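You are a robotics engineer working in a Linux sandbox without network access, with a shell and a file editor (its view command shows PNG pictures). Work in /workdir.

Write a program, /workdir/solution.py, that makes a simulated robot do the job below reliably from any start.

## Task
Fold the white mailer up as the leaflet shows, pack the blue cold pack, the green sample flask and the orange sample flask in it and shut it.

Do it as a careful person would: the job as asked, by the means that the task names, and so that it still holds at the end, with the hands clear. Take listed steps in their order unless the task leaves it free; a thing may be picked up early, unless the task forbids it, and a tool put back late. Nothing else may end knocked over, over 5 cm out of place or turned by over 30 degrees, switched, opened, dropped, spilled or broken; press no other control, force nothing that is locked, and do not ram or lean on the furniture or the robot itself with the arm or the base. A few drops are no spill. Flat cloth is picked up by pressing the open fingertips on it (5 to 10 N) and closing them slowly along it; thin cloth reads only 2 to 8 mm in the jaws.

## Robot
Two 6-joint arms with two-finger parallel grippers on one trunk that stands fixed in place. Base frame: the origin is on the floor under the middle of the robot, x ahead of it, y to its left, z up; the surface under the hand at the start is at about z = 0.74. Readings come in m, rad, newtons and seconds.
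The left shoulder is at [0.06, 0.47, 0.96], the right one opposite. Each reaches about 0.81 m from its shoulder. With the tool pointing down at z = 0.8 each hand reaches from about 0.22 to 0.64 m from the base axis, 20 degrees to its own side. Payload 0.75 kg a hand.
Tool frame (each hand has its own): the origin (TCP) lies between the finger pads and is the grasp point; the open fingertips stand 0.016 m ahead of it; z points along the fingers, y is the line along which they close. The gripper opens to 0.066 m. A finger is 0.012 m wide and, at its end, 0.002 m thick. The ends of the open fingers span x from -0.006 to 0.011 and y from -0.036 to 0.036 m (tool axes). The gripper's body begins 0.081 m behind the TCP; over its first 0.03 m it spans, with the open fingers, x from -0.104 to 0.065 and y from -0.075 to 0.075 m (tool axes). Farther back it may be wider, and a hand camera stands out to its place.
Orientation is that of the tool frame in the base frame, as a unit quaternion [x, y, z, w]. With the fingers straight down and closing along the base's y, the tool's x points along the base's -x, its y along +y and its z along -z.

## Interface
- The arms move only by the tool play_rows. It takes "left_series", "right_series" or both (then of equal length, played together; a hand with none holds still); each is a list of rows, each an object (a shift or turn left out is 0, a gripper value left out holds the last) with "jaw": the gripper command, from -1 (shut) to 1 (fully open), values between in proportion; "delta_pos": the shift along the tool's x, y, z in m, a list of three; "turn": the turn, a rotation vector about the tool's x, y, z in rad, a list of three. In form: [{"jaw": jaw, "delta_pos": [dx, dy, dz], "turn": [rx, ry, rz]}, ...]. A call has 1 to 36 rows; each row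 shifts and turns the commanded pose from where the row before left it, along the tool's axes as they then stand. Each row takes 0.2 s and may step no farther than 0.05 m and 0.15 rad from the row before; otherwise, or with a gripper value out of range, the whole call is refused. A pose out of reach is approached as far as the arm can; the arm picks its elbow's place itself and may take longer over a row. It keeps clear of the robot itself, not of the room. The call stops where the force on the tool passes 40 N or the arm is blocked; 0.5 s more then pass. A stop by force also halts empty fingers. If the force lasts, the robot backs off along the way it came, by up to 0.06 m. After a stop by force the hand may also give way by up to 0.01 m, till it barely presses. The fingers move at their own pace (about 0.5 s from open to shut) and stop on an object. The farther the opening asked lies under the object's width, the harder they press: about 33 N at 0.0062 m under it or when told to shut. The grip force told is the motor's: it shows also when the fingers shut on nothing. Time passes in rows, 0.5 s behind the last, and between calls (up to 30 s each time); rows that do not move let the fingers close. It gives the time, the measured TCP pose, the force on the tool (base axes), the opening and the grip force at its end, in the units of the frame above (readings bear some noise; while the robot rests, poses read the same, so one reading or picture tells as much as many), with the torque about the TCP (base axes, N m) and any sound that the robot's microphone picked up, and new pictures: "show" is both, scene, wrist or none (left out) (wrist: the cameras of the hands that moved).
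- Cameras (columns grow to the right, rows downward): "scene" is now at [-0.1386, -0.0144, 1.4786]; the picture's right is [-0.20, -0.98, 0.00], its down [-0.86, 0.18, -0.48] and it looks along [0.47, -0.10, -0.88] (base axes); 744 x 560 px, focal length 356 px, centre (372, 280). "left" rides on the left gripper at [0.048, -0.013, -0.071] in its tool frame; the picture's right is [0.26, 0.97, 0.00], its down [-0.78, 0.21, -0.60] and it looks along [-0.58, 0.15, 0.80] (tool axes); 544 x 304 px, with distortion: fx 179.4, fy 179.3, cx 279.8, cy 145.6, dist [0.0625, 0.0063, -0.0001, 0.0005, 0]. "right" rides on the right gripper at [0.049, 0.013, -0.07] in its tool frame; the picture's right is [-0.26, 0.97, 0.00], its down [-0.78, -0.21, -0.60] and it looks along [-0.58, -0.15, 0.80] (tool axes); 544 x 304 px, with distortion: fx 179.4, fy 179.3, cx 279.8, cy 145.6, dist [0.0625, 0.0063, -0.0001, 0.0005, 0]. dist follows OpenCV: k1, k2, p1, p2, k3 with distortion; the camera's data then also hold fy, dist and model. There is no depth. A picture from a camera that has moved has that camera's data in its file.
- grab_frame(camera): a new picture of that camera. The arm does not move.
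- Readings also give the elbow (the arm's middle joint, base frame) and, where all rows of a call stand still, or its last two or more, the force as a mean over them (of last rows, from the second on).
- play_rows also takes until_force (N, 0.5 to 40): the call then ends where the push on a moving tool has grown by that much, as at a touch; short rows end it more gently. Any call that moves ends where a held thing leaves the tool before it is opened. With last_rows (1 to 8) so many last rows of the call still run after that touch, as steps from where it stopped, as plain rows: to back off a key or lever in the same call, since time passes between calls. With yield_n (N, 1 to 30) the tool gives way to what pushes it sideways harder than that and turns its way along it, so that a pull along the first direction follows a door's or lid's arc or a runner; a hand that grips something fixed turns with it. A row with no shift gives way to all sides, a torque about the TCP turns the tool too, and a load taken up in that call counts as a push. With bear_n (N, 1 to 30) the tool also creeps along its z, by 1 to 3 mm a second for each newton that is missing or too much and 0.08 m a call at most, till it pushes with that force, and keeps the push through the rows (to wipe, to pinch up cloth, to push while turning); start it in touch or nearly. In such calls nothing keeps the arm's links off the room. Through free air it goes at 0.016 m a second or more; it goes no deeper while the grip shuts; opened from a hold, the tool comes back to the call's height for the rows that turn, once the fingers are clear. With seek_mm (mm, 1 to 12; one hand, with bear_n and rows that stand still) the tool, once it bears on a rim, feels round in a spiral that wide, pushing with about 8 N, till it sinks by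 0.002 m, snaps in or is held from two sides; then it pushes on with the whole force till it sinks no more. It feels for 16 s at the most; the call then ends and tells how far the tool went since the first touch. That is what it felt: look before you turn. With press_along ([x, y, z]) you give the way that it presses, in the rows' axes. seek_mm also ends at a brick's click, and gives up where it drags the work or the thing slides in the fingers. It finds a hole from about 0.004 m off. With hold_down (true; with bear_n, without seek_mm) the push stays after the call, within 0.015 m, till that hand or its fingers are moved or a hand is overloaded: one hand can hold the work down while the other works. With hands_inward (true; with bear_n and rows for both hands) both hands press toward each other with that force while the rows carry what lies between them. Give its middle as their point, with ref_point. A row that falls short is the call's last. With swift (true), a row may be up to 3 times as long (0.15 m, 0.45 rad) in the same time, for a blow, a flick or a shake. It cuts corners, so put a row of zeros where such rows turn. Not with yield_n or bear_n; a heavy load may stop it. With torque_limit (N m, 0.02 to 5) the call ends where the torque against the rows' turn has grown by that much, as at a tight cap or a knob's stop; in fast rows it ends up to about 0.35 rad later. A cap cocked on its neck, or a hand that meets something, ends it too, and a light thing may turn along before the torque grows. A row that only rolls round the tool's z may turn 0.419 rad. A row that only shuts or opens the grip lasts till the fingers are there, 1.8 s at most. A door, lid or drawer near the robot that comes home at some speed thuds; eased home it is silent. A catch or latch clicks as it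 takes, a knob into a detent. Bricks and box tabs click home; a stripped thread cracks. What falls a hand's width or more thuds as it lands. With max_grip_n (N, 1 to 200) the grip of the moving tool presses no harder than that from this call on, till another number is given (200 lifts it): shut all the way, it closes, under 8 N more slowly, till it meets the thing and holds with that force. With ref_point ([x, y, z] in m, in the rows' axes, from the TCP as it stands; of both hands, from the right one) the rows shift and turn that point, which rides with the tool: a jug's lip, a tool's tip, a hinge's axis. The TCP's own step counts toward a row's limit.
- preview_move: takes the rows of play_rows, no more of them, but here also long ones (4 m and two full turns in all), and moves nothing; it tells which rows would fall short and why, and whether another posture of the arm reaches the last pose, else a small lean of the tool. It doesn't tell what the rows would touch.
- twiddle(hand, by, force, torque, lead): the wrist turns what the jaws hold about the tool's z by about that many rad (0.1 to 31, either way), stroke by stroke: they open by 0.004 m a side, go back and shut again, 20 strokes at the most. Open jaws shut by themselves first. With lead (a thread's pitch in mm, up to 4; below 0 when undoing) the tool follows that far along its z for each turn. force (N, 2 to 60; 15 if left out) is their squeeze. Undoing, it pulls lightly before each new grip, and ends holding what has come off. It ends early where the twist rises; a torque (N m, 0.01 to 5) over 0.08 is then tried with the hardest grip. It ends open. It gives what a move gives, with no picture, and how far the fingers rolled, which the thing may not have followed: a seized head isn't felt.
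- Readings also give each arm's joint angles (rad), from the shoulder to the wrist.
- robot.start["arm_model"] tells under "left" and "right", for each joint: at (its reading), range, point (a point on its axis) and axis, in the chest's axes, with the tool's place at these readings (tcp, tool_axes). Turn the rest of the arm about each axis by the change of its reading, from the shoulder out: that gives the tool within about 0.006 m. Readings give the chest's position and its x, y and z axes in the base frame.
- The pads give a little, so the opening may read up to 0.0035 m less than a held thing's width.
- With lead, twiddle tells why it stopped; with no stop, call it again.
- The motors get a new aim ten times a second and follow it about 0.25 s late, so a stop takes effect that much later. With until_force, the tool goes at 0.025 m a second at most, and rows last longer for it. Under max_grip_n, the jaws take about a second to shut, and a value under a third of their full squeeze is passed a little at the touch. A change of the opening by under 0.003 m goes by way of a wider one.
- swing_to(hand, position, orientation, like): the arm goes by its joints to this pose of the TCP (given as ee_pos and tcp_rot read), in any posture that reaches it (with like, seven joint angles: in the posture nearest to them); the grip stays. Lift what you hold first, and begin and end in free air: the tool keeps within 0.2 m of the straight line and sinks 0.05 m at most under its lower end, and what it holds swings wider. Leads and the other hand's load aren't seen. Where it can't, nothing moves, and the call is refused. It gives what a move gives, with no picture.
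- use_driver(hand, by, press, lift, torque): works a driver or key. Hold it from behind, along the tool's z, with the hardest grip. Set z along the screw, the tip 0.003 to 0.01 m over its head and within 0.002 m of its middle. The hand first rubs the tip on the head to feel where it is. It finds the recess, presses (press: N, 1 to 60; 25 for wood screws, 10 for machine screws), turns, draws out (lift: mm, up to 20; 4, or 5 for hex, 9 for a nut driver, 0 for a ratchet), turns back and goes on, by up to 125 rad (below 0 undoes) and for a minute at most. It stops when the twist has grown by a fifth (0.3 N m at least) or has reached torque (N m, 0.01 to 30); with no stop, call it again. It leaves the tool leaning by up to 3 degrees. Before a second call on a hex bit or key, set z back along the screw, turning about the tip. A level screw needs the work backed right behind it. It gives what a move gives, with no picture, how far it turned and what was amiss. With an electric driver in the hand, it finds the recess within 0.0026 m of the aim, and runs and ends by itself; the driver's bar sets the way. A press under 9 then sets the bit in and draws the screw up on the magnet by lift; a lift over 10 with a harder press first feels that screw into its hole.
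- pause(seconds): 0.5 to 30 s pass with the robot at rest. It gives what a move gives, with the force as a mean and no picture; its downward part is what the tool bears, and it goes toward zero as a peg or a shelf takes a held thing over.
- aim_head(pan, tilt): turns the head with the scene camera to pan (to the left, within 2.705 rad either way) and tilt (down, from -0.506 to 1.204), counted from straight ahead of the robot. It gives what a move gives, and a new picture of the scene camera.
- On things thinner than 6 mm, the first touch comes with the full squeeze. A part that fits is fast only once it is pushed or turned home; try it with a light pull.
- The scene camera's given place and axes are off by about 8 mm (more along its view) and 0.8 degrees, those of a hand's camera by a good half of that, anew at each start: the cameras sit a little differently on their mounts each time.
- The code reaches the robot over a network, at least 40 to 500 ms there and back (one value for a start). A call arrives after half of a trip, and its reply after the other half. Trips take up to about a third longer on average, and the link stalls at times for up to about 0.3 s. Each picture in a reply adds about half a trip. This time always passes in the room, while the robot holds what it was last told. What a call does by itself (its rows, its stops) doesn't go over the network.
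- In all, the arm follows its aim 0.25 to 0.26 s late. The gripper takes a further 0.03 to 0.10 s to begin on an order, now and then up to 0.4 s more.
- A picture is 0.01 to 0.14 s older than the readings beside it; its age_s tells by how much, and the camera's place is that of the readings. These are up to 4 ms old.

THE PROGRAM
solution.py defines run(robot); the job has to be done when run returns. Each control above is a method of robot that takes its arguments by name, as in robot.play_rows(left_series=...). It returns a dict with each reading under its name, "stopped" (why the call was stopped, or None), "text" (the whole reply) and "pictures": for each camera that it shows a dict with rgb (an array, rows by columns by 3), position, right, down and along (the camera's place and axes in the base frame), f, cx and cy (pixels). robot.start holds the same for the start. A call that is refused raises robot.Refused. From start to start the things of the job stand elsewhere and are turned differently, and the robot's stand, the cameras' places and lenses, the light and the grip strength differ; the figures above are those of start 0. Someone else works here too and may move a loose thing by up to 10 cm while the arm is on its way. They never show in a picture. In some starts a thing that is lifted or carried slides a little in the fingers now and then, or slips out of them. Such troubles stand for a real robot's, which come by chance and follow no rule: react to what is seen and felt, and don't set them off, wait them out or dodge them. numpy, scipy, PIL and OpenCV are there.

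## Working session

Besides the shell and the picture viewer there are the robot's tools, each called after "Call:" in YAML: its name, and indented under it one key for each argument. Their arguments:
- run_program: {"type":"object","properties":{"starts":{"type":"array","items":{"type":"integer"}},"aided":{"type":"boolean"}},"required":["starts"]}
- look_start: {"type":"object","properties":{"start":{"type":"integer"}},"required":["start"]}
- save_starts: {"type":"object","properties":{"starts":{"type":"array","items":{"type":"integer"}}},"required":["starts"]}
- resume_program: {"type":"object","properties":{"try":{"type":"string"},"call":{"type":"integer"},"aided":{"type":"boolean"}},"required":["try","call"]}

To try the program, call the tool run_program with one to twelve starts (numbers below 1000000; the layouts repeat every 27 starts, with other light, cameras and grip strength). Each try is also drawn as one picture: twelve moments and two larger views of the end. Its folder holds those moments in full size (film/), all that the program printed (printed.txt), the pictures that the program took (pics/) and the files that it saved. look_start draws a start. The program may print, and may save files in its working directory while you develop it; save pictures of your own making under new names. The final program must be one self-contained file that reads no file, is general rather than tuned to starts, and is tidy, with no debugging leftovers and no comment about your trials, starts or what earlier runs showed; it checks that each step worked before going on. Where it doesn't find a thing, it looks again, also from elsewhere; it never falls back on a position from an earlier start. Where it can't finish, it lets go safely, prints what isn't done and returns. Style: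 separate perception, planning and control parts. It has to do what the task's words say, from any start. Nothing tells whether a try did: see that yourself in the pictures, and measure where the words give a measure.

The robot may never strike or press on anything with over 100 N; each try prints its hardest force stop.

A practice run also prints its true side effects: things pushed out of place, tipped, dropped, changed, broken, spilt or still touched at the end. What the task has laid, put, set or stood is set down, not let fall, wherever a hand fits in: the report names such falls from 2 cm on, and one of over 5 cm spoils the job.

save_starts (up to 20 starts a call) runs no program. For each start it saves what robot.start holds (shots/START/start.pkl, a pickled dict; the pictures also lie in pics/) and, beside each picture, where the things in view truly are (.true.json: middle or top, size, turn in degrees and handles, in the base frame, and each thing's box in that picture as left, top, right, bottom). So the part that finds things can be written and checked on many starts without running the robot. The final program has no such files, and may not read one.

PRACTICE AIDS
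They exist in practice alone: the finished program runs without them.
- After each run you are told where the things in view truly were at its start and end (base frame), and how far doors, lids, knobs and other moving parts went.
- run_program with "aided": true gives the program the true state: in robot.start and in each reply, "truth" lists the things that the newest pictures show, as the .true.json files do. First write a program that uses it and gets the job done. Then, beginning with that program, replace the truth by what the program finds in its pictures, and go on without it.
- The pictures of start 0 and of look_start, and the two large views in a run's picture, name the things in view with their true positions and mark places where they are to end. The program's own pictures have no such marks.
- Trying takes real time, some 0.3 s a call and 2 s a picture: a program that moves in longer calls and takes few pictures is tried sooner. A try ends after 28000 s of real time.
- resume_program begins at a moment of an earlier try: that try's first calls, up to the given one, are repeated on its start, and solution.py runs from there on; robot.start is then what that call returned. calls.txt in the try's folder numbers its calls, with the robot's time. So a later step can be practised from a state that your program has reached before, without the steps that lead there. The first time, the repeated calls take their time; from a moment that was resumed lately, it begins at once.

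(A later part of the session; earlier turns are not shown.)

```bash
cd /workdir; cat src/3_kin.py src/4_ctrl.py src/5_plan.py src/6_job.py
```

```text
# ----------------------------------------------------------------------------------------
# Kinematics
# ----------------------------------------------------------------------------------------

class Chain:
    """One arm's joints, and how far its hand truly lies from where the motors read it."""

    JOINTS = [0, 1, 3, 4, 5, 6]
    # Spread of the errors: joint zeros, shoulder shift, tool shift and tool turn.
    ERROR_SPREAD = np.r_[0.03, 0.01, 0.01, 0.05, 0.035, 0.04, [0.003] * 3, [0.0012] * 3, 0.004, 0.004, 0.01]

    def __init__(self, start, hand):
        model, chest = start["arm_model"][hand], np.array(start["chest position"])
        self.zero = np.array(model["at"])[self.JOINTS]
        self.limits = np.array(model["range"])[self.JOINTS]
        self.points = np.array(model["point"])[self.JOINTS] + chest
        self.axes = unit(np.array(model["axis"])[self.JOINTS])
        axes = Rotation.from_matrix(np.array(model["tool_axes"]).T).as_matrix()
        self.tool = frame(model["tcp"] + chest, axes)
        self.shoulder = self.points[1]
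        self.error = np.zeros(len(self.ERROR_SPREAD))

    def links(self, q):
        """The read pose of the tool at joint angles q, its Jacobian and the joints' places."""
        rotation, shift = np.eye(3), np.zeros(3)
        axes, points = np.empty((6, 3)), np.empty((6, 3))
        for i in range(6):
            axes[i], points[i] = rotation @ self.axes[i], rotation @ self.points[i] + shift
            rotation = rotation @ from_rotvec(self.axes[i] * (q[i] - self.zero[i]))
            shift = points[i] - rotation @ self.points[i]
        pose = frame(shift, rotation) @ self.tool
        return pose, np.vstack([np.cross(axes, pose[:3, 3] - points).T, axes.T]), points

    def read_pose(self, q):
        return self.links(q)[0]

    def true_pose(self, q, error=None):
        error = self.error if error is None else error
        return shifted(self.read_pose(q + error[:6]), error[6:9]) @ frame(error[9:12], from_rotvec(error[12:]))

    def _solve(self, pose, q, offset):
        weights = np.array([1, 1, 1, 0.2, 0.2, 0.2])
        for _ in range(40):
            now, jacobian, _ = self.links(q + offset)
            miss = gap(now, pose) * weights
            if np.linalg.norm(miss) < 5e-5:
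                break
            jacobian = jacobian * weights[:, None]
            step = jacobian.T @ np.linalg.solve(jacobian @ jacobian.T + 2e-5 * np.eye(6), miss)
            q = np.clip(q + step * min(1, 0.4 / abs(step).max()), self.limits[:, 0], self.limits[:, 1])
        return q, np.linalg.norm(miss)

    def read_joints(self, pose, near):
        """The joint angles at which the motors read this pose."""
        return self._solve(pose, near, 0)[0]

    def joints(self, pose, near):
        """The joint angles that truly put the tool at this pose, and by how much they miss it."""
        error = self.error
        flange = shifted(pose @ inverse(frame(error[9:12], from_rotvec(error[12:]))), -error[6:9])
        return self._solve(flange, near, error[:6])

    def posture(self, pose):
        """The joint angles for a pose with the elbow up and the wrist bent down, or None."""
        reach = pose[:3, 3] - 0.2 * pose[:3, 2] - self.shoulder
        heading = np.arctan2(reach[1], reach[0])
        guess = np.array([heading * self.axes[0][2], 0.4, 1.3, 0, 1.4, 0])
        rest = self.read_pose(guess)[:3, :3]
        roll = rest.T @ pose[:3, :3]
        sense = self.axes[5] @ self.tool[:3, 2]
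        guess[5] = np.clip(sense * np.arctan2(roll[1, 0] - roll[0, 1], roll[0, 0] + roll[1, 1]), -2.9, 2.9)
        q, miss = self.joints(pose, guess)
        roomy = min((q - self.limits[:, 0]).min(), (self.limits[:, 1] - q).min()) > 0.08
        return q if miss < 0.001 and roomy and q[2] > 0.25 and q[4] > 0.15 else None


# ----------------------------------------------------------------------------------------
# Control
# ----------------------------------------------------------------------------------------

ROW_TIME = 0.2
ROW_SHIFT, ROW_TURN, ROWS_PER_CALL = 0.042, 0.135, 36
DOWN = np.diag([-1.0, 1.0, -1.0])
TIP = np.array([0.004, 0, 0.017])


def hand_pose(position, heading=0, lean=0, toward=0, point=TIP):
    """The tool's pose with its point at a position.

    The hand's camera looks along the bearing heading and the jaws close across it; the
    fingers lean from straight down toward the bearing toward.
    """
    rotation = turn(turn(Z, toward) @ -Y, lean) @ turn(Z, heading) @ DOWN
    return frame(position - rotation @ point, rotation)


def jaw_for(width):
    return float(np.clip(2 * width / OPENING - 1, -1, 1))


class Arm:
    """One arm: where it is, where it is meant to go, and the rows queued for it.

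    The joints are soft and have friction. So the motors are aimed ahead of the goal: by the
    friction's dead band in the direction of travel, and by the give that yields a wanted push.
    """

    STIFFNESS = np.array([43, 265, 227, 10.4, 37, 10.4])
    DEAD_BAND = np.array([5, 10, 6, 2, 2, 4]) * 1e-3

    def __init__(self, hand, start):
        self.hand, self.chain = hand, Chain(start, hand)
        self.take(start)
        self.pushing_point = TIP
        self.resync()

    def take(self, reply):
        rotation = Rotation.from_quat(reply[self.hand + "_tcp_rot"]).as_matrix()
        self.read = frame(reply[self.hand + "_ee_pos"], rotation)
        self.q = self.chain.read_joints(self.read, np.array(reply[self.hand + "_joint angles"])[Chain.JOINTS])
        self.force = np.array(reply[self.hand + "_ft_force"])
        self.width = reply[self.hand + "_grip_width"]

    def resync(self):
        """Take the place where the arm has got to as its goal and as the motors' aim."""
        self.sent_q = self.aim_q = self.goal_q = self.q
        self.lead, self.push, self.rows = np.zeros(6), np.zeros(3), []

    @property
    def pose(self):
        return self.chain.true_pose(self.q)

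    @property
    def tip(self):
        return carry(self.pose, TIP)

    @property
    def goal(self):
        return self.chain.true_pose(self.goal_q)

    def _step(self, q, jaw=None):
        """Queue one step of the goal; it takes more than one row only where one is too short."""
        self.lead = np.clip(self.lead + 3 * (q - self.goal_q), -self.DEAD_BAND, self.DEAD_BAND)
        self.goal_q = q
        pose, jacobian, _ = self.chain.links(q)
        wrench = np.r_[self.push, np.cross(pose[:3, :3] @ self.pushing_point, self.push)]
        start, end = self.aim_q, q + self.lead + jacobian.T @ wrench / self.STIFFNESS
        step = gap(self.chain.read_pose(start), self.chain.read_pose(end))
        count = int(max(np.linalg.norm(step[:3]) / 0.048, np.linalg.norm(step[3:]) / 0.146)) + 1
        self.rows += [(start + share * (end - start), jaw) for share in np.arange(1, count + 1) / count]
        self.aim_q = end

    def send(self, count):
        """The first queued rows in the robot's form, as steps from the motors' last aim."""
        series = []
        for aim_q, jaw in self.rows[:count]:
            while True:
                step = inverse(self.chain.read_pose(self.sent_q)) @ self.chain.read_pose(aim_q)
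                shift, rotation = step[:3, 3], to_rotvec(step[:3, :3])
                if np.linalg.norm(shift) < 0.0495 and np.linalg.norm(rotation) < 0.149:
                    break
                aim_q = 0.9 * aim_q + 0.1 * self.sent_q
            self.sent_q = aim_q
            series.append({"delta_pos": shift.tolist(), "turn": rotation.tolist(), **({} if jaw is None else {"jaw": jaw})})
        return series

    def line(self, pose, speed=0.15, jaw=None, push=None, rows=1):
        """Queue a straight move of the tool, along which its push changes to the given force."""
        start, first_push = self.goal, self.push
        step = gap(start, pose)
        count = int(np.ceil(max(np.linalg.norm(step[:3]) / (speed * ROW_TIME), np.linalg.norm(step[3:]) / ROW_TURN, rows)))
        for share in np.arange(1, count + 1) / count:
            q, miss = self.chain.joints(nudged(start, share * step), self.goal_q)
            if miss > 0.003:
                raise Trouble(f"the {self.hand} hand cannot reach {pose[:3, 3].round(3)}")
            if push is not None:
                self.push = first_push + share * (push - first_push)
            self._step(q, jaw)
        return self

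    def shift(self, by, **how):
        return self.line(shifted(self.goal, by), **how)

    def swing(self, pose, jaw=None):
        """Queue a move by the joints, through free air."""
        end = self.chain.posture(pose)
        if end is None:
            raise Trouble(f"the {self.hand} hand cannot reach {pose[:3, 3].round(3)}")
        path = np.linspace(self.goal_q, end, 25)
        poses = [self.chain.read_pose(q) for q in path]
        steps = np.array([gap(a, b) for a, b in zip(poses, poses[1:])])
        rows = np.maximum(np.linalg.norm(steps[:, :3], axis=1) / ROW_SHIFT, np.linalg.norm(steps[:, 3:], axis=1) / ROW_TURN)
        rows = np.r_[0, np.cumsum(rows + 1e-6)]
        for at in np.linspace(0, rows[-1], int(rows[-1]) + 2)[1:]:
            self._step(np.array([np.interp(at, rows, joint) for joint in path.T]), jaw)
        return self

    def wait(self, rows=1, jaw=None):
        self.rows += [(self.aim_q, jaw)] * rows
        return self

    def learn(self, share):
        """Put a share of what the last free move fell short by down to the motors' aim."""
        self.sent_q = self.aim_q = self.aim_q - share * (self.goal_q - self.q)
        self.lead = np.clip(self.lead + 3 * (self.goal_q - self.q), -self.DEAD_BAND, self.DEAD_BAND)

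    def miss(self):
        return np.linalg.norm(self.tip - carry(self.goal, TIP))


class Rig:
    """Both arms and the cameras."""

    def __init__(self, robot):
        self.robot, self.reply = robot, robot.start
        self.arms = {hand: Arm(hand, robot.start) for hand in HANDS}
        pictures = robot.start["pictures"]
        self.mounts = {hand: find_mount(pictures[hand], inverse(arm.read) @ told_pose(pictures[hand]))
                       for hand, arm in self.arms.items()}
        self.scene_pose = told_pose(pictures["scene"])

    def take(self, reply):
        self.reply = reply
        for arm in self.arms.values():
            arm.take(reply)

    def play(self, **options):
        """Play the queued rows of both arms. Returns why they were stopped, or None."""
        moving = [arm for arm in self.arms.values() if arm.rows]
        count = max(len(arm.rows) for arm in moving)
        for arm in moving:
            arm.wait(count - len(arm.rows))
        for _ in range(count + 8):
            series = {arm.hand + "_series": arm.send(ROWS_PER_CALL) for arm in moving}
            self.take(self.robot.play_rows(**series, **options))
            stopped, done = self.reply["stopped"], ROWS_PER_CALL
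            if stopped and "left the tool" not in stopped:
                break
            if stopped:
                # Loose card that springs off the fingers ends a call too, and slackens both arms: go on from there.
                done = int(re.search(r"row (\d+)", stopped)[1]) - 1
                for arm in self.arms.values():
                    arm.sent_q = arm.q
                    arm.wait()
                    if arm not in moving:
                        self.take(self.robot.play_rows(**{arm.hand + "_series": arm.wait().send(2)}))
                        arm.rows = []
            for arm in moving:
                arm.rows = arm.rows[done:]
            if not moving[0].rows:
                return None
        for arm in self.arms.values():
            arm.resync()
        return stopped

    def move(self, within=None):
        """Play rows that lead through free air; within is how close the fingertips have to come."""
        moving = [arm for arm in self.arms.values() if arm.rows]
        for _ in range(4):
            if self.play():
                raise Trouble(f"a hand was stopped on its way: {self.reply['stopped']}")
            off = [arm for arm in moving if within and arm.miss() > within]
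            for arm in moving:
                arm.learn(0.9 if arm in off else 0.3)
            if not off:
                return
            moving = [arm.shift(np.zeros(3)) for arm in off]
        self.play()

    def view(self, camera):
        pose = self.scene_pose if camera == "scene" else self.arms[camera].pose @ self.mounts[camera]
        return View(self.robot.grab_frame(camera=camera)["pictures"][camera], pose)


# ----------------------------------------------------------------------------------------
# Planning
# ----------------------------------------------------------------------------------------

REST = {"left": hand_pose([0.32, 0.20, 0.96], -30), "right": hand_pose([0.36, -0.45, 0.95], 10)}

# Poses from which the hands' cameras see the flat blank in widely different postures.
SURVEY_POSES = {
    "left": [hand_pose([0.33, -0.13, 0.86], 0, 40, -30), hand_pose([0.33, -0.02, 0.84], -20, 30, -100),
             hand_pose([0.38, 0.00, 0.87], -90), hand_pose([0.41, 0.03, 0.87], 180, 35, -20),
             hand_pose([0.50, -0.04, 0.85], 180, 30, -80)],
    "right": [hand_pose([0.42, -0.28, 0.85], -130, 35, 60), hand_pose([0.41, -0.38, 0.86], 20, 20, 80),
              hand_pose([0.32, -0.12, 0.86], 50, 10, -100), hand_pose([0.40, -0.36, 0.84], 110, 15, -60),
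              hand_pose([0.50, -0.20, 0.86], 170, 5, 30)]}


# ----------------------------------------------------------------------------------------
# The job
# ----------------------------------------------------------------------------------------

class Job:
    def __init__(self, robot):
        self.rig = Rig(robot)
        self.left, self.right = (self.rig.arms[hand] for hand in HANDS)
        self.place = None

    def rest(self, *arms):
        for arm in arms:
            arm.swing(REST[arm.hand])
        self.rig.move()

    def survey(self):
        """Find the flat blank, and true up the arms and the scene camera against it."""
        rig = self.rig
        self.rest(self.left, self.right)
        view = rig.view("scene")
        place, match = spot_blank(view)
        survey = Survey({hand: arm.chain for hand, arm in rig.arms.items()}, rig.mounts, view.pose, place)
        survey.add("scene", None, *sight_on_blank(view, place, (6, 4, 3, 2, 2))[:2])
        for arm in (self.left, self.right):
            for pose in SURVEY_POSES[arm.hand]:
                arm.swing(pose).wait()
                rig.move()
                pose, knowledge, count = sight_on_blank(rig.view(arm.hand), survey.place, (25, 25, 16, 16, 10, 6, 4, 3, 3))
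                print(arm.hand, count, gap(arm.pose @ rig.mounts[arm.hand], pose) * [1e3, 1e3, 1e3, 57, 57, 57])
                if count > 70:
                    survey.add(arm.hand, arm.q, pose, knowledge)
            self.rest(arm)
        self.place, rig.scene_pose = survey.place, survey.scene_pose
        print(survey.place*[1e3,1e3,1], survey.misses(survey.state)[39:].reshape(-1,6), [a.chain.error*1e3 for a in rig.arms.values()])
```

```bash
cd /workdir; cat dev/harness.py
```

```text
# ------------------------------------------------------------------ dev harness
import sys, os, pickle, time
np.set_printoptions(precision=1, suppress=True, linewidth=220)
SHORT={'front wall':'F','back wall':'B','left front ear':'LFe','right front ear':'RFe','left back ear':'LBe','right back ear':'RBe','left outer wall':'Lo','left wall top':'Lt','left inner wall':'Li','right outer wall':'Ro','right wall top':'Rt','right inner wall':'Ri','lid':'lid','left lid wing':'Lw','right lid wing':'Rw','tuck flap':'flap'}
def tstr(r):
    T={t['name']:t for t in r.get('truth',[])}; s=''
    if 'white mailer' in T: m=T['white mailer']; s=f"base {m['centre']} yaw {wrap(m['yaw']+90):.0f} tilt {m['tilt']} |"
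    for k,v in SHORT.items():
        t=T.get('white mailer '+k)
        if t and abs(t['now'])>=0.5: s+=f" {v}={t['now']:.0f}"
    return s
PIV={'left outer wall':(0,93),'right outer wall':(0,-93),'back wall':(59,0),'front wall':(-59,0)}
def tplace(r):
    T={t['name']:t for t in r.get('truth',[])}; m=T['white mailer']; A=[(0,0)]; B=[m['centre'][:2]]
    for k,v in PIV.items():
        if 'white mailer '+k in T: A.append(v); B.append(T['white mailer '+k]['pivot'][:2])
    A=np.array(A)*MM; B=np.array(B); a=A-A.mean(0); b=B-B.mean(0)
    yaw=np.degrees(np.arctan2((a[:,0]*b[:,1]-a[:,1]*b[:,0]).sum(),(a*b).sum())) if len(A)>2 else wrap(m['yaw']+90)
    return np.r_[B.mean(0)-turn(Z,yaw)[:2,:2]@A.mean(0),yaw]
class Proxy:
    def __init__(s,robot,n=0): s._r=robot; s.start=robot.start; s.Refused=robot.Refused; s.n=n; s.job=None; s.last=robot.start; s.shots=[]; s.quiet=False
    def __getattr__(s,name):
        f=getattr(s._r,name)
        def call(**k):
            r=f(**k); s.n+=1; s.last=r
            if name=='preview_move': return r
            o=f"#{s.n} t{r.get('time_s',0):.0f} {name[:4]}"
            if s.job and name=='play_rows':
                for h,a in s.job.rig.arms.items():
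                    if h+'_series' in k:
                        a.take(r); e=gap(a.goal,a.pose)
                        o+=f" {h[0].upper()}{len(k[h+'_series'])} tip {(a.tip-[0,0,TABLE])*1e3} err {(a.tip-carry(a.goal,TIP))*1e3} {np.degrees(np.linalg.norm(e[3:])):.1f}d F {a.force.round()} w {a.width*1e3:.1f}"+(f" je {((a.q-a.goal_q)*1e3).round().astype(int)} lag {((a.aim_q-a.q)*1e3).round().astype(int)}" if getattr(s,'jv',0) else '')
            if r.get('pictures'):
                o+=' '+','.join(r['pictures'])+' '+tstr(r)
                if s.job:
                    for a in s.job.rig.arms.values():
                        if 'time_s' in r: a.take(r)
                    rig=s.job.rig
                    for c,p in r['pictures'].items():
                        rec=dict(n=s.n,cam=c,pic=p,pose=rig.scene_pose if c=='scene' else rig.arms[c].pose@rig.mounts[c],truth=r.get('truth'),arms={h:(a.pose,a.width,a.q) for h,a in rig.arms.items()},gauge=getattr(s.job,'gauge',None))
                        pickle.dump(rec,open(f'shot{s.n:03d}_{c}.pkl','wb'))
            if not s.quiet or r.get('stopped'): print(o,r.get('stopped') or '',*[l for l in r['text'].split('\n') if any(w in l for w in ('sound','short','click','heard','thud'))],flush=True)
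            return r
        return call
def begin(robot,ck=None):
    sys.stdout=open('log.txt','w')
    px=Proxy(robot)
    if ck is None: job=Job(px)
    else:
        d=pickle.load(open(ck,'rb')); px.n=d['n']; job=Job.__new__(Job); job.__dict__.update(d['job'])
        rig=job.rig=Rig.__new__(Rig); rig.__dict__.update(d['rig']); rig.robot=px; rig.arms={}
        for h in HANDS:
            a=rig.arms[h]=Arm.__new__(Arm); a.__dict__.update(d['arms'][h]); a.chain=Chain.__new__(Chain); a.chain.__dict__.update(d['chains'][h])
        for a in rig.arms.values():
            if not hasattr(a,'pushing_point'): a.pushing_point=TIP
            if not hasattr(a,'sent_q'): a.sent_q=a.aim_q
            if not hasattr(a,'torque'): a.torque=O
            if not hasattr(a,'lead'): a.lead=np.zeros(6); a.push=np.zeros(3); a.loaded_q=a.goal_q
        job.left,job.right=rig.arms['left'],rig.arms['right']; 'time_s' in robot.start and rig.take(robot.start)
    px.job=job; return job
def checkpoint(job,tag=''):
    rig=job.rig; n=rig.robot.n; plain=lambda o,*no:{k:v for k,v in o.__dict__.items() if k not in no}
    pickle.dump(dict(n=n,job=plain(job,'rig','left','right'),rig=plain(rig,'robot','arms','reply'),arms={h:plain(a,'chain') for h,a in rig.arms.items()},chains={h:plain(a.chain) for h,a in rig.arms.items()}),open(f'ck{n}.pkl','wb'))
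    print('== checkpoint',n,tag,flush=True)
def peek(job,cam='scene'):
    """picture + truth; sets job.place from the truth"""
    v=job.rig.view(cam); r=job.rig.robot.last
    if any(t['name']=='white mailer' for t in r.get('truth',[])):
        if getattr(job,'gauge',None) is None: job.gauge=on_table(job.place)@inverse(on_table(tplace(r)))
        T=job.gauge@on_table(tplace(r)); job.place=np.r_[T[:2,3],np.degrees(np.arctan2(T[1,0],T[0,0]))]
    return v
def B(job,u,v,w=0): return carry(on_table(job.place),np.array([u,v,w])*MM)
def HP(job,u,v,w,heading=0,lean=0,toward=0,point=TIP): return hand_pose(B(job,u,v,w),heading+job.place[2],lean,toward+job.place[2],point)
O=np.zeros(3)
def truetip(job,a):
    v=peek(job,a.hand); P,k,n=sight_on_blank(v,job.place,(10,6,4,3,3)); T=P@inverse(job.rig.mounts[a.hand])
    print('   seen tips',carry(inverse(on_table(job.place))@T,[TIP+Y*a.width/2,TIP-Y*a.width/2]).ravel()*1e3,'model',carry(inverse(on_table(job.place))@a.pose,[TIP+Y*a.width/2,TIP-Y*a.width/2]).ravel()*1e3,n)
def pol(t,r,h=59,s=1,off=0):
    """(u,w) of a point r from a hinge at u=s*h, folded by t, off mm outside the card's middle"""
    c,n=np.cos(np.radians(t)),np.sin(np.radians(t)); return s*(h+r*c+off*n),1.5+r*n-off*c
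def ang(job):
    T={t['name']:t for t in job.rig.robot.last.get('truth',[])}
    return {v:T['white mailer '+k]['now'] for k,v in SHORT.items() if 'white mailer '+k in T}
def sync(job):
    r=job.rig.robot.last
    if any(t['name']=='white mailer' for t in r.get('truth',[])):
        T=job.gauge@on_table(tplace(r)); job.place=np.r_[T[:2,3],np.degrees(np.arctan2(T[1,0],T[0,0]))]
def inb(job,p): return carry(inverse(on_table(job.place)),p)*1e3
def chain(h,ls,angs):
    a=np.radians(np.cumsum(angs)); return np.array([h+np.dot(ls,np.cos(a)),1.5+np.dot(ls,np.sin(a))])
def pad(arm,side): return TIP+side*Y*arm.width/2
def reporter(job,arm,keys,other=None):
    rig=job.rig; rig.robot.quiet=True
    def rep(tag='',pt=TIP,cam='scene',play=True,a=arm,keys=keys,**opt):
        s=any(x.rows for x in rig.arms.values()) and rig.play(**opt); F=a.force; t=job.heard=rig.reply.get('text',''); peek(job,cam); A=ang(job)
        print(f'#{rig.robot.n}',tag,s or '','pl',job.place*[1e3,1e3,1],'tip',inb(job,carry(a.pose,pt)),'goal',inb(job,carry(a.goal,pt)),' '.join(f'{k}={A.get(k)}' for k in keys),'F',F.round(),f'w{a.width*1e3:.0f}',*[l for l in t.split('\n') if any(w in l for w in ('sound','short','click','heard','thud'))],flush=True)
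        assert not s
    return rep
def rolled(job,u,v,w,heading,lu,lv,point=TIP):
    """fingers lean by lu toward -u, then by lv toward +v"""
    Rm=turn(Z,job.place[2])@turn(X,lv)@turn(Y,lu)@turn(Z,heading)@DOWN
    return frame(B(job,u,v,w)-Rm@point,Rm)

def hold(job,arm,u,v,heading,lean,toward,P=15):
    arm.swing(HP(job,u,v,60,heading,lean,toward),jaw=1).line(HP(job,u,v,15,heading,lean,toward)).line(HP(job,u,v,3,heading,lean,toward),.05).shift(O,push=-P*Z,rows=2)
def unhold(arm,h=.08): arm.shift(O,push=O).shift(h*Z)
def press(job,arm,P,tol=3,n=4):
    for _ in range(n):
        if abs(arm.force[2]-P)<tol and not arm.rows: break
        if not arm.rows: arm.shift(O,push=arm.push-Z*np.clip(.85*(P-arm.force[2]),-12,12))
        assert not job.rig.play()
def tips(job,arm,tag=''):
    y=Y*max(arm.width,0)/2
    print(' ',tag,'tips',inb(job,carry(arm.pose,TIP+y)),inb(job,carry(arm.pose,TIP-y)),'goal w',inb(job,carry(arm.goal,[TIP+y,TIP-y]))[:,2],'F',arm.force.round(),'T',(np.array(job.rig.reply[arm.hand+'_wrist_torque'])*100).round(),'push',arm.push.round(),f'w{arm.width*1e3:.1f}',flush=True)
def pry(job,arm,key,u,v,inward,width,heading,P,C,angles,look=True):
    rig=job.rig; d=turn(Z,inward)@X; side=np.sign((turn(Z,heading)@Y)@d); far=TIP-side*Y*.033; near=TIP+side*Y*.033
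    at=lambda s,w,lean: HP(job,u+s*d[0],v+s*d[1],w,heading,lean,inward,far)
    arm.swing(at(-5,40,5),jaw=1).line(at(-5,6,5)); rig.move(within=.002)
    arm.pushing_point=far
    arm.line(at(-5,0,5),.04); press(job,arm,8,3); floor=carry(arm.pose,far)[2]
    arm.line(at(4,0,5),.04); rig.play()
    lag=(carry(arm.pose,far)-carry(arm.goal,far))*[1,1,0]
    D=turn(Z,job.place[2])@d; axis=np.cross(Z,D)
    arm.line(about(carry(arm.goal,far)+lag,axis,2.4)@shifted(arm.goal,lag*.7+(floor-TABLE+.0005)*Z)); arm.pushing_point=near*.8+far*.2; arm.shift(O,push=-P*Z*.8,rows=2)
    for _ in range(4):
        press(job,arm,P,4); hf=carry(arm.pose,far)[2]-floor; hn=carry(arm.pose,near)[2]-floor
        if hf<.0002 and hn<.0028: break
        arm.line(about(carry(arm.goal,TIP),axis,np.degrees((max(hn-.0024,0)-max(hf,0))/.066))@arm.goal)
    arm.wait(2,jaw=-1); rig.play(max_grip_n=C); tips(job,arm,f'closed, floor {(floor-TABLE)*1e3:.1f}'); arm.pushing_point=near
    base=arm.goal; hinge=carry(base,far)+D*width*MM+1*MM*Z; t0=0; t=0
    for t in angles if arm.width>.05 else ():
        more=arm.push-Z*np.clip(.8*(P-arm.force[2]),-10,10)
        for tt in np.linspace(t0,t,int(abs(t-t0)/6)+2)[1:]: arm.line(about(hinge,axis,tt)@base,push=more)
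        s=rig.play(); t0=t; look and peek(job,arm.hand if look=='hand' else 'scene'); a=ang(job).get(key,np.nan); r=np.radians(a)
        h=(carry(arm.pose,TIP-side*Y*arm.width/2)[2]-floor)*1e3
        print(f'    t={t} {key}={a} slip {(h-(width*np.sin(r)+1.5-1.5*np.cos(r)))/np.cos(r):.2f} w {arm.width*1e3:.1f} F {arm.force.round()} hand {np.degrees(np.arcsin((arm.pose[:3,1]*-side)[2])):.1f} near {inb(job,carry(arm.pose,TIP+side*Y*arm.width/2))} pl {job.place*[1e3,1e3,1]} push {arm.push[2]:.0f} g {rig.reply[arm.hand+"_gripper_force"]}',s or '',flush=True)
        if arm.width<.05 or s: break
    ok=arm.width>.05
    arm.wait(1,jaw=1).shift(-.006*(turn(axis,t)@D)).shift(O,push=O).shift(.03*Z); arm.pushing_point=TIP
    arm.line(shifted(about(hinge,axis,min(t,20))@base,.08*Z)); rig.play(max_grip_n=200); peek(job); print(f'#{rig.robot.n} pried',job.place*[1e3,1e3,1],tstr(rig.robot.last),flush=True)
    return ok

LONG={'F':'front','B':'back','LFe':'left front ear','RFe':'right front ear','LBe':'left back ear','RBe':'right back ear','Lo':'left outer','Lt':'left top','Li':'left inner','Ro':'right outer','Rt':'right top','Ri':'right inner','lid':'lid','Lw':'left wing','Rw':'right wing','flap':'flap'}
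def M(job,**f):
    """mailer model from the last truth"""
    job.folds={**getattr(job,'folds',{}),**ang(job)}
    return Mailer(job.place,{LONG[k]:v for k,v in {**job.folds,**f}.items()})
def _box(x,y,d,st=6):
    g=[np.linspace(a,b,int((b-a)/st)+2) for a,b in (x,y,d)]; P=np.stack(np.meshgrid(*g,indexing='ij'),-1).reshape(-1,3)
    P=P[((P==P.min(0))|(P==P.max(0))).any(1)]; return np.c_[P[:,:2],17-P[:,2]]*MM
def _finger():
    P=[]
    for d in np.arange(0,90,3.):
        h=min(5+22*d/67,27); c=4*max(0,1-d/67); t=min(2.4+25.6*d/62,28)
        P.append(_box((c-h,c+h),(0,t),(d,d+.01),4))
    return np.vstack(P)
_F=_finger(); _BODY={'rail':_box((-23,23),(-75,75),(89,117)),'cube':_box((40,63),(-25,25),(87,107)),'mount':_box((-120,-23),(-25,25),(107,152)),'wrist':_box((-32,32),(-32,32),(117,240),8)}
def cloud(pose,width):
    f=_F+Y*max(width,0)/2
    return {k:carry(pose,p) for k,p in {'f+':f,'f-':f*[1,-1,1],**_BODY}.items()}
def clear(m,pose,width,lim=6,tag=None):
    out=[]
    for part,p in cloud(pose,width).items():
        h=(p[:,2].min()-TABLE)*1e3
        if h<(lim if part[0]=='f' else 25): out.append(f'{part}/table {h:.0f}')
        pl=np.maximum(p[:,0]-.167,p[:,2]-.83).min()*1e3
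        if pl<15: out.append(f'{part}/PLATE {pl:.0f}')
        if p[:,1].min()<-.57: out.append(f'{part}/WALL {p[:,1].min():.3f}')
        for name in PANELS:
            d=m.distance(name,p).min()*1e3
            if d<lim: out.append(f'{part}/{name} {d:.0f}')
    if tag is not None: print('   clear',tag,'; '.join(out))
    return out
def on_panel(m,panel,u,v,w,z,y,point=TIP):
    """tool pose with its point at (u,v,w) of a panel, tool z and y given in the panel's flat axes"""
    z=unit(z); y=unit(np.array(y)-z*np.dot(y,z)); Rm=np.stack([np.cross(y,z),y,z],1)
    return m.pose(panel)@frame(np.array([u,v,w])*MM-Rm@point,Rm)

def SD(s): return 'left' if s>0 else 'right'
def bent(job,s,t,o=0): return Mailer(job.place,{SD(s)+' top':t/2,SD(s)+' inner':t/2,SD(s)+' outer':o})
def scoop(job,a,s,rep,P=8,t=42,r=48):
    out=TIP+s*Y*.033; pl=job.place.copy(); T=on_table(pl); V=T[:3,1]*s; rig=job.rig
    at=lambda v,w,lean: hand_pose(carry(T,np.array([0,s*v,w])*MM),pl[2],lean,pl[2]-s*90,out)
    g=hand_pose(Mailer(pl,{SD(s)+' top':t/2,SD(s)+' inner':t/2}).point(0,s*(175+r),1.5,SD(s)+' inner'),pl[2],90-t,pl[2]-s*90)
    a.line(at(257,6,28)); rig.move(within=.003); a.pushing_point=out
    a.line(at(257,0,28),.04).shift(O,push=-4*Z); press(job,a,P,2.5); floor=(carry(a.pose,out)[2]-TABLE)*1e3
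    a.line(at(246,floor,28),.04,push=a.push-V*3); rep('at edge',out)
    a.line(at(243,12,36),.04,push=-V*2); rep('up',out)
    a.line(g,.04,push=-V*1); rep('in',out); a.pushing_point=TIP
    a.wait(1,jaw=0).wait(1,jaw=-1).shift(O,push=O); rep('shut',max_grip_n=200)
    return g
def pinch(job,a,m,panel,u,v,z,y,depth=45,width=.04,swing=True):
    g=on_panel(m,panel,u,v,1.5,z,y); pre=shifted(g,-depth*MM*g[:3,2])
    (a.swing if swing else a.line)(pre,jaw=jaw_for(width)); a.line(g,.1); job.rig.move(within=.004); a.wait(2,jaw=-1); assert not job.rig.play(max_grip_n=200)
    return g
def stickB(job,t,back=0,rr=None):
    a=np.radians(np.interp(t,(20,60,90,120,150),(-10,10,30,50,70))); r=np.interp(t,(60,120),(225,160)); v=np.interp(t,(60,120),(-50,-30))
    m=Mailer(job.place,{'back':t}); z=np.array([0,np.cos(a),np.sin(a)]); P=m.pose('back')
    return on_panel(m,'back',59+r,v-back,-8,z,P[:3,:3].T@-(on_table(job.place)[:3,0]))

def edge_h(job,s):
    A=ang(job); k=SD(s)[0].upper(); m=Mailer(job.place,{SD(s)+' outer':A.get(k+'o',0),SD(s)+' top':A.get(k+'t',0),SD(s)+' inner':A.get(k+'i',0)})
    return (m.point(0,s*248.5,0,SD(s)+' inner')[2]-TABLE)*1e3
def flick(job,a,s,C,angles,rep,lean=10,P=9,deg=4,u=0,first=True):
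    rig=job.rig; out=TIP+s*Y*.033; D=-s*on_table(job.place)[:3,1]; place=job.place.copy()
    def at(t,r=155.5,w=0):
        p=Mailer(place,{SD(s)+' outer':t}).point(u,s*(93+r),w,SD(s)+' outer')
        return hand_pose(p,place[2],lean,place[2]-s*90,out)
    if first: a.swing(at(0,162,40),jaw=1)
    a.line(at(0,162,6)); rig.move(within=.003); a.pushing_point=out
    a.line(at(0,162,0),.04).shift(O,push=-4*Z); press(job,a,P,2.5); floor=carry(a.pose,out)[2]-TABLE
    a.line(at(0,155.5,floor*1e3),.04,push=a.push+D*(C+2)); rep('at edge',out); t0=0
    for t in angles:
        for tt in np.linspace(t0,t,int(abs(t-t0)/deg)+2)[1:]:
            a.line(at(tt,155.5,floor*1e3),push=turn(np.cross(D,Z),-tt)@D*C)
        t0=t; rep(t,out); print('      depth',edge_h(job,s)-(carry(a.pose,out)[2]-TABLE-floor)*1e3)
    a.line(at(t,158,floor*1e3),push=O,rows=3).line(at(t,166,floor*1e3),.05); rep('off',out); print('      gap',edge_h(job,s))
def cs(d): return np.cos(np.radians(d)),np.sin(np.radians(d))
def tipped(place,deg): return about(carry(on_table(place),[.059,0,0]),on_table(place)[:3,1],deg)
def truthp(job,name): return [t['centre'] for t in job.rig.robot.last.get('truth',[]) if name in t['name']]
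def noseup(S,p,lift=0): return on_table(S)@frame([-.05*p/45,0,lift])@about(np.array([.3165,0,0]),Y,p)
def gF(S,f,p,v=-35,a=0,r=42):
    c,n=cs(a); return noseup(S,p)@inverse(on_table(S))@on_panel(Mailer(S,{'front':f}),'front',-59-r,v,1.5,(c,n,0),-Z)
def handle(S,t,s=1,r=48,u=0): return hand_pose(Mailer(S,{SD(s)+' top':t/2,SD(s)+' inner':t/2}).point(u,s*(175+r),1.5,SD(s)+' inner'),S[2],90-t,S[2]-s*90)
def nosedown(S,deg): return about(carry(on_table(S),[-.134,0,0]),on_table(S)[:3,1],-deg)
def gF(S,f,p,v=-40,a=0,r=42,y=Z):
    c,n=cs(a); return tipped(S,p)@on_panel(Mailer(S,{'front':f}),'front',-59-r,v,1.5,(c,n,0),y)
def st(job): print('     ',tstr(job.rig.robot.last),flush=True)
def ear_pose(job,s,wall,t,r=42,w=22,lean=45,bear=15,base=None,heading=None):
    """shut fingertips pushing an ear's outer face; wall=+1 back, -1 front"""
    pl=job.place if base is None else base; c,n=cs(t); off=5
    u=wall*(59-r*n+off*c); v=s*(90+r*c+off*n); toward=-s*(90+wall*bear)
    hd=toward if heading is None else heading
    return hand_pose(carry(on_table(pl),np.array([u,v,w])*MM),pl[2]+hd,lean,pl[2]+toward)
EAR={1:((-30,20,60,100,140),(46,42,32,30,32),(0,0,0,-15,-40)),-1:((-30,20,60,100,140),(32,32,30,28,30),(8,8,0,-10,-25))}
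def ear2(job,s,wall,t,base=None,r=43,w=22):
    ts,ls,bs=EAR[wall]; return ear_pose(job,s,wall,t,r,np.interp(t,(40,100),(w-4,w+8)),np.interp(t,ts,ls),np.interp(t,ts,bs),base)
EAR={1:((-30,20,60,100,140),(42,40,34,32,32),(0,0,-5,-20,-35)),-1:((-30,20,60,100,140),(30,30,30,30,30),(0,0,0,0,-10))}
EW={1:.044,-1:.0}
def ear2(job,s,wall,t,base=None,r=43,w=22):
    ts,ls,bs=EAR[wall]; p=ear_pose(job,s,wall,t,r,np.interp(t,(40,100),(w-4,w+8)),np.interp(t,ts,ls),np.interp(t,ts,bs),base)
    return p@frame(-Y*EW[wall]/2*wall*s)
EAR={1:((-30,20,60,100,140),(50,50,48,46,44),(5,0,-12,-20,-28)),-1:((-30,20,60,100,140),(32,32,32,35,38),(0,0,0,0,-5))}
def ear2(job,s,wall,t,base=None,r=43,w=27):
    ts,ls,bs=EAR[wall]; return ear_pose(job,s,wall,t,r,w,np.interp(t,ts,ls),np.interp(t,ts,bs),base)
def do_ear(job,a,s,wall,dwell=5,top=143):
    key=SD(s)[0].upper()+'FB'[wall>0]+'e'; rep=reporter(job,a,(key,'F','B','lid')); pl=job.place.copy(); f=lambda t,**k: ear2(job,s,wall,t,pl,**k)
    t0=-40; out=on_table(pl)[:3,1]*s
    a.line(shifted(f(t0),.04*Z+.06*out),jaw=-1).line(f(t0)); rep('start')
    for t in (20,60,100,125,top):
        for tt in np.linspace(t0,t,4)[1:]: a.line(f(tt),.08)
        t0=t; rep(t); clear(M(job),a.pose,0,3,tag=t)
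    job.rig.robot.pause(seconds=dwell)
    a.line(f(110)).line(f(70,r=50)).shift(.05*Z+.06*out); rep('rest'); st(job)
def roll_pose(S,s,v,w,lean,width,u=0):
    return hand_pose(carry(on_table(S),np.array([u,s*v,w])*MM),S[2]+180,lean,S[2]-s*90,TIP+s*Y*width*MM/2)
def arc(deg,r,c=(93,1.5)): return c[0]+r*np.cos(np.radians(deg)),c[1]+r*np.sin(np.radians(deg))
def roll_pose(S,s,v,w,lean,width,hd=180,u=0):
    return hand_pose(carry(on_table(S),np.array([u,s*v,w])*MM),S[2]-s*hd,lean,S[2]-s*90,TIP+s*Y*width*MM/2)
def stickB(job,t,back=0,S=None):
    S=job.place if S is None else S
    a=np.radians(np.interp(t,(20,60,85,105,125),(-10,10,35,55,70))); r=np.interp(t,(60,85,105,125),(225,190,130,60)); v=np.interp(t,(60,120),(-50,-20))
    m=Mailer(S,{'back':t}); z=np.array([-np.interp(t,(105,150),(0,.35)),np.cos(a),np.sin(a)])*[-1,1,1]*[-1,1,1]; P=m.pose('back')
    return on_panel(m,'back',59+r,v-back,-6,z,P[:3,:3].T@-(on_table(S)[:3,0]))
```

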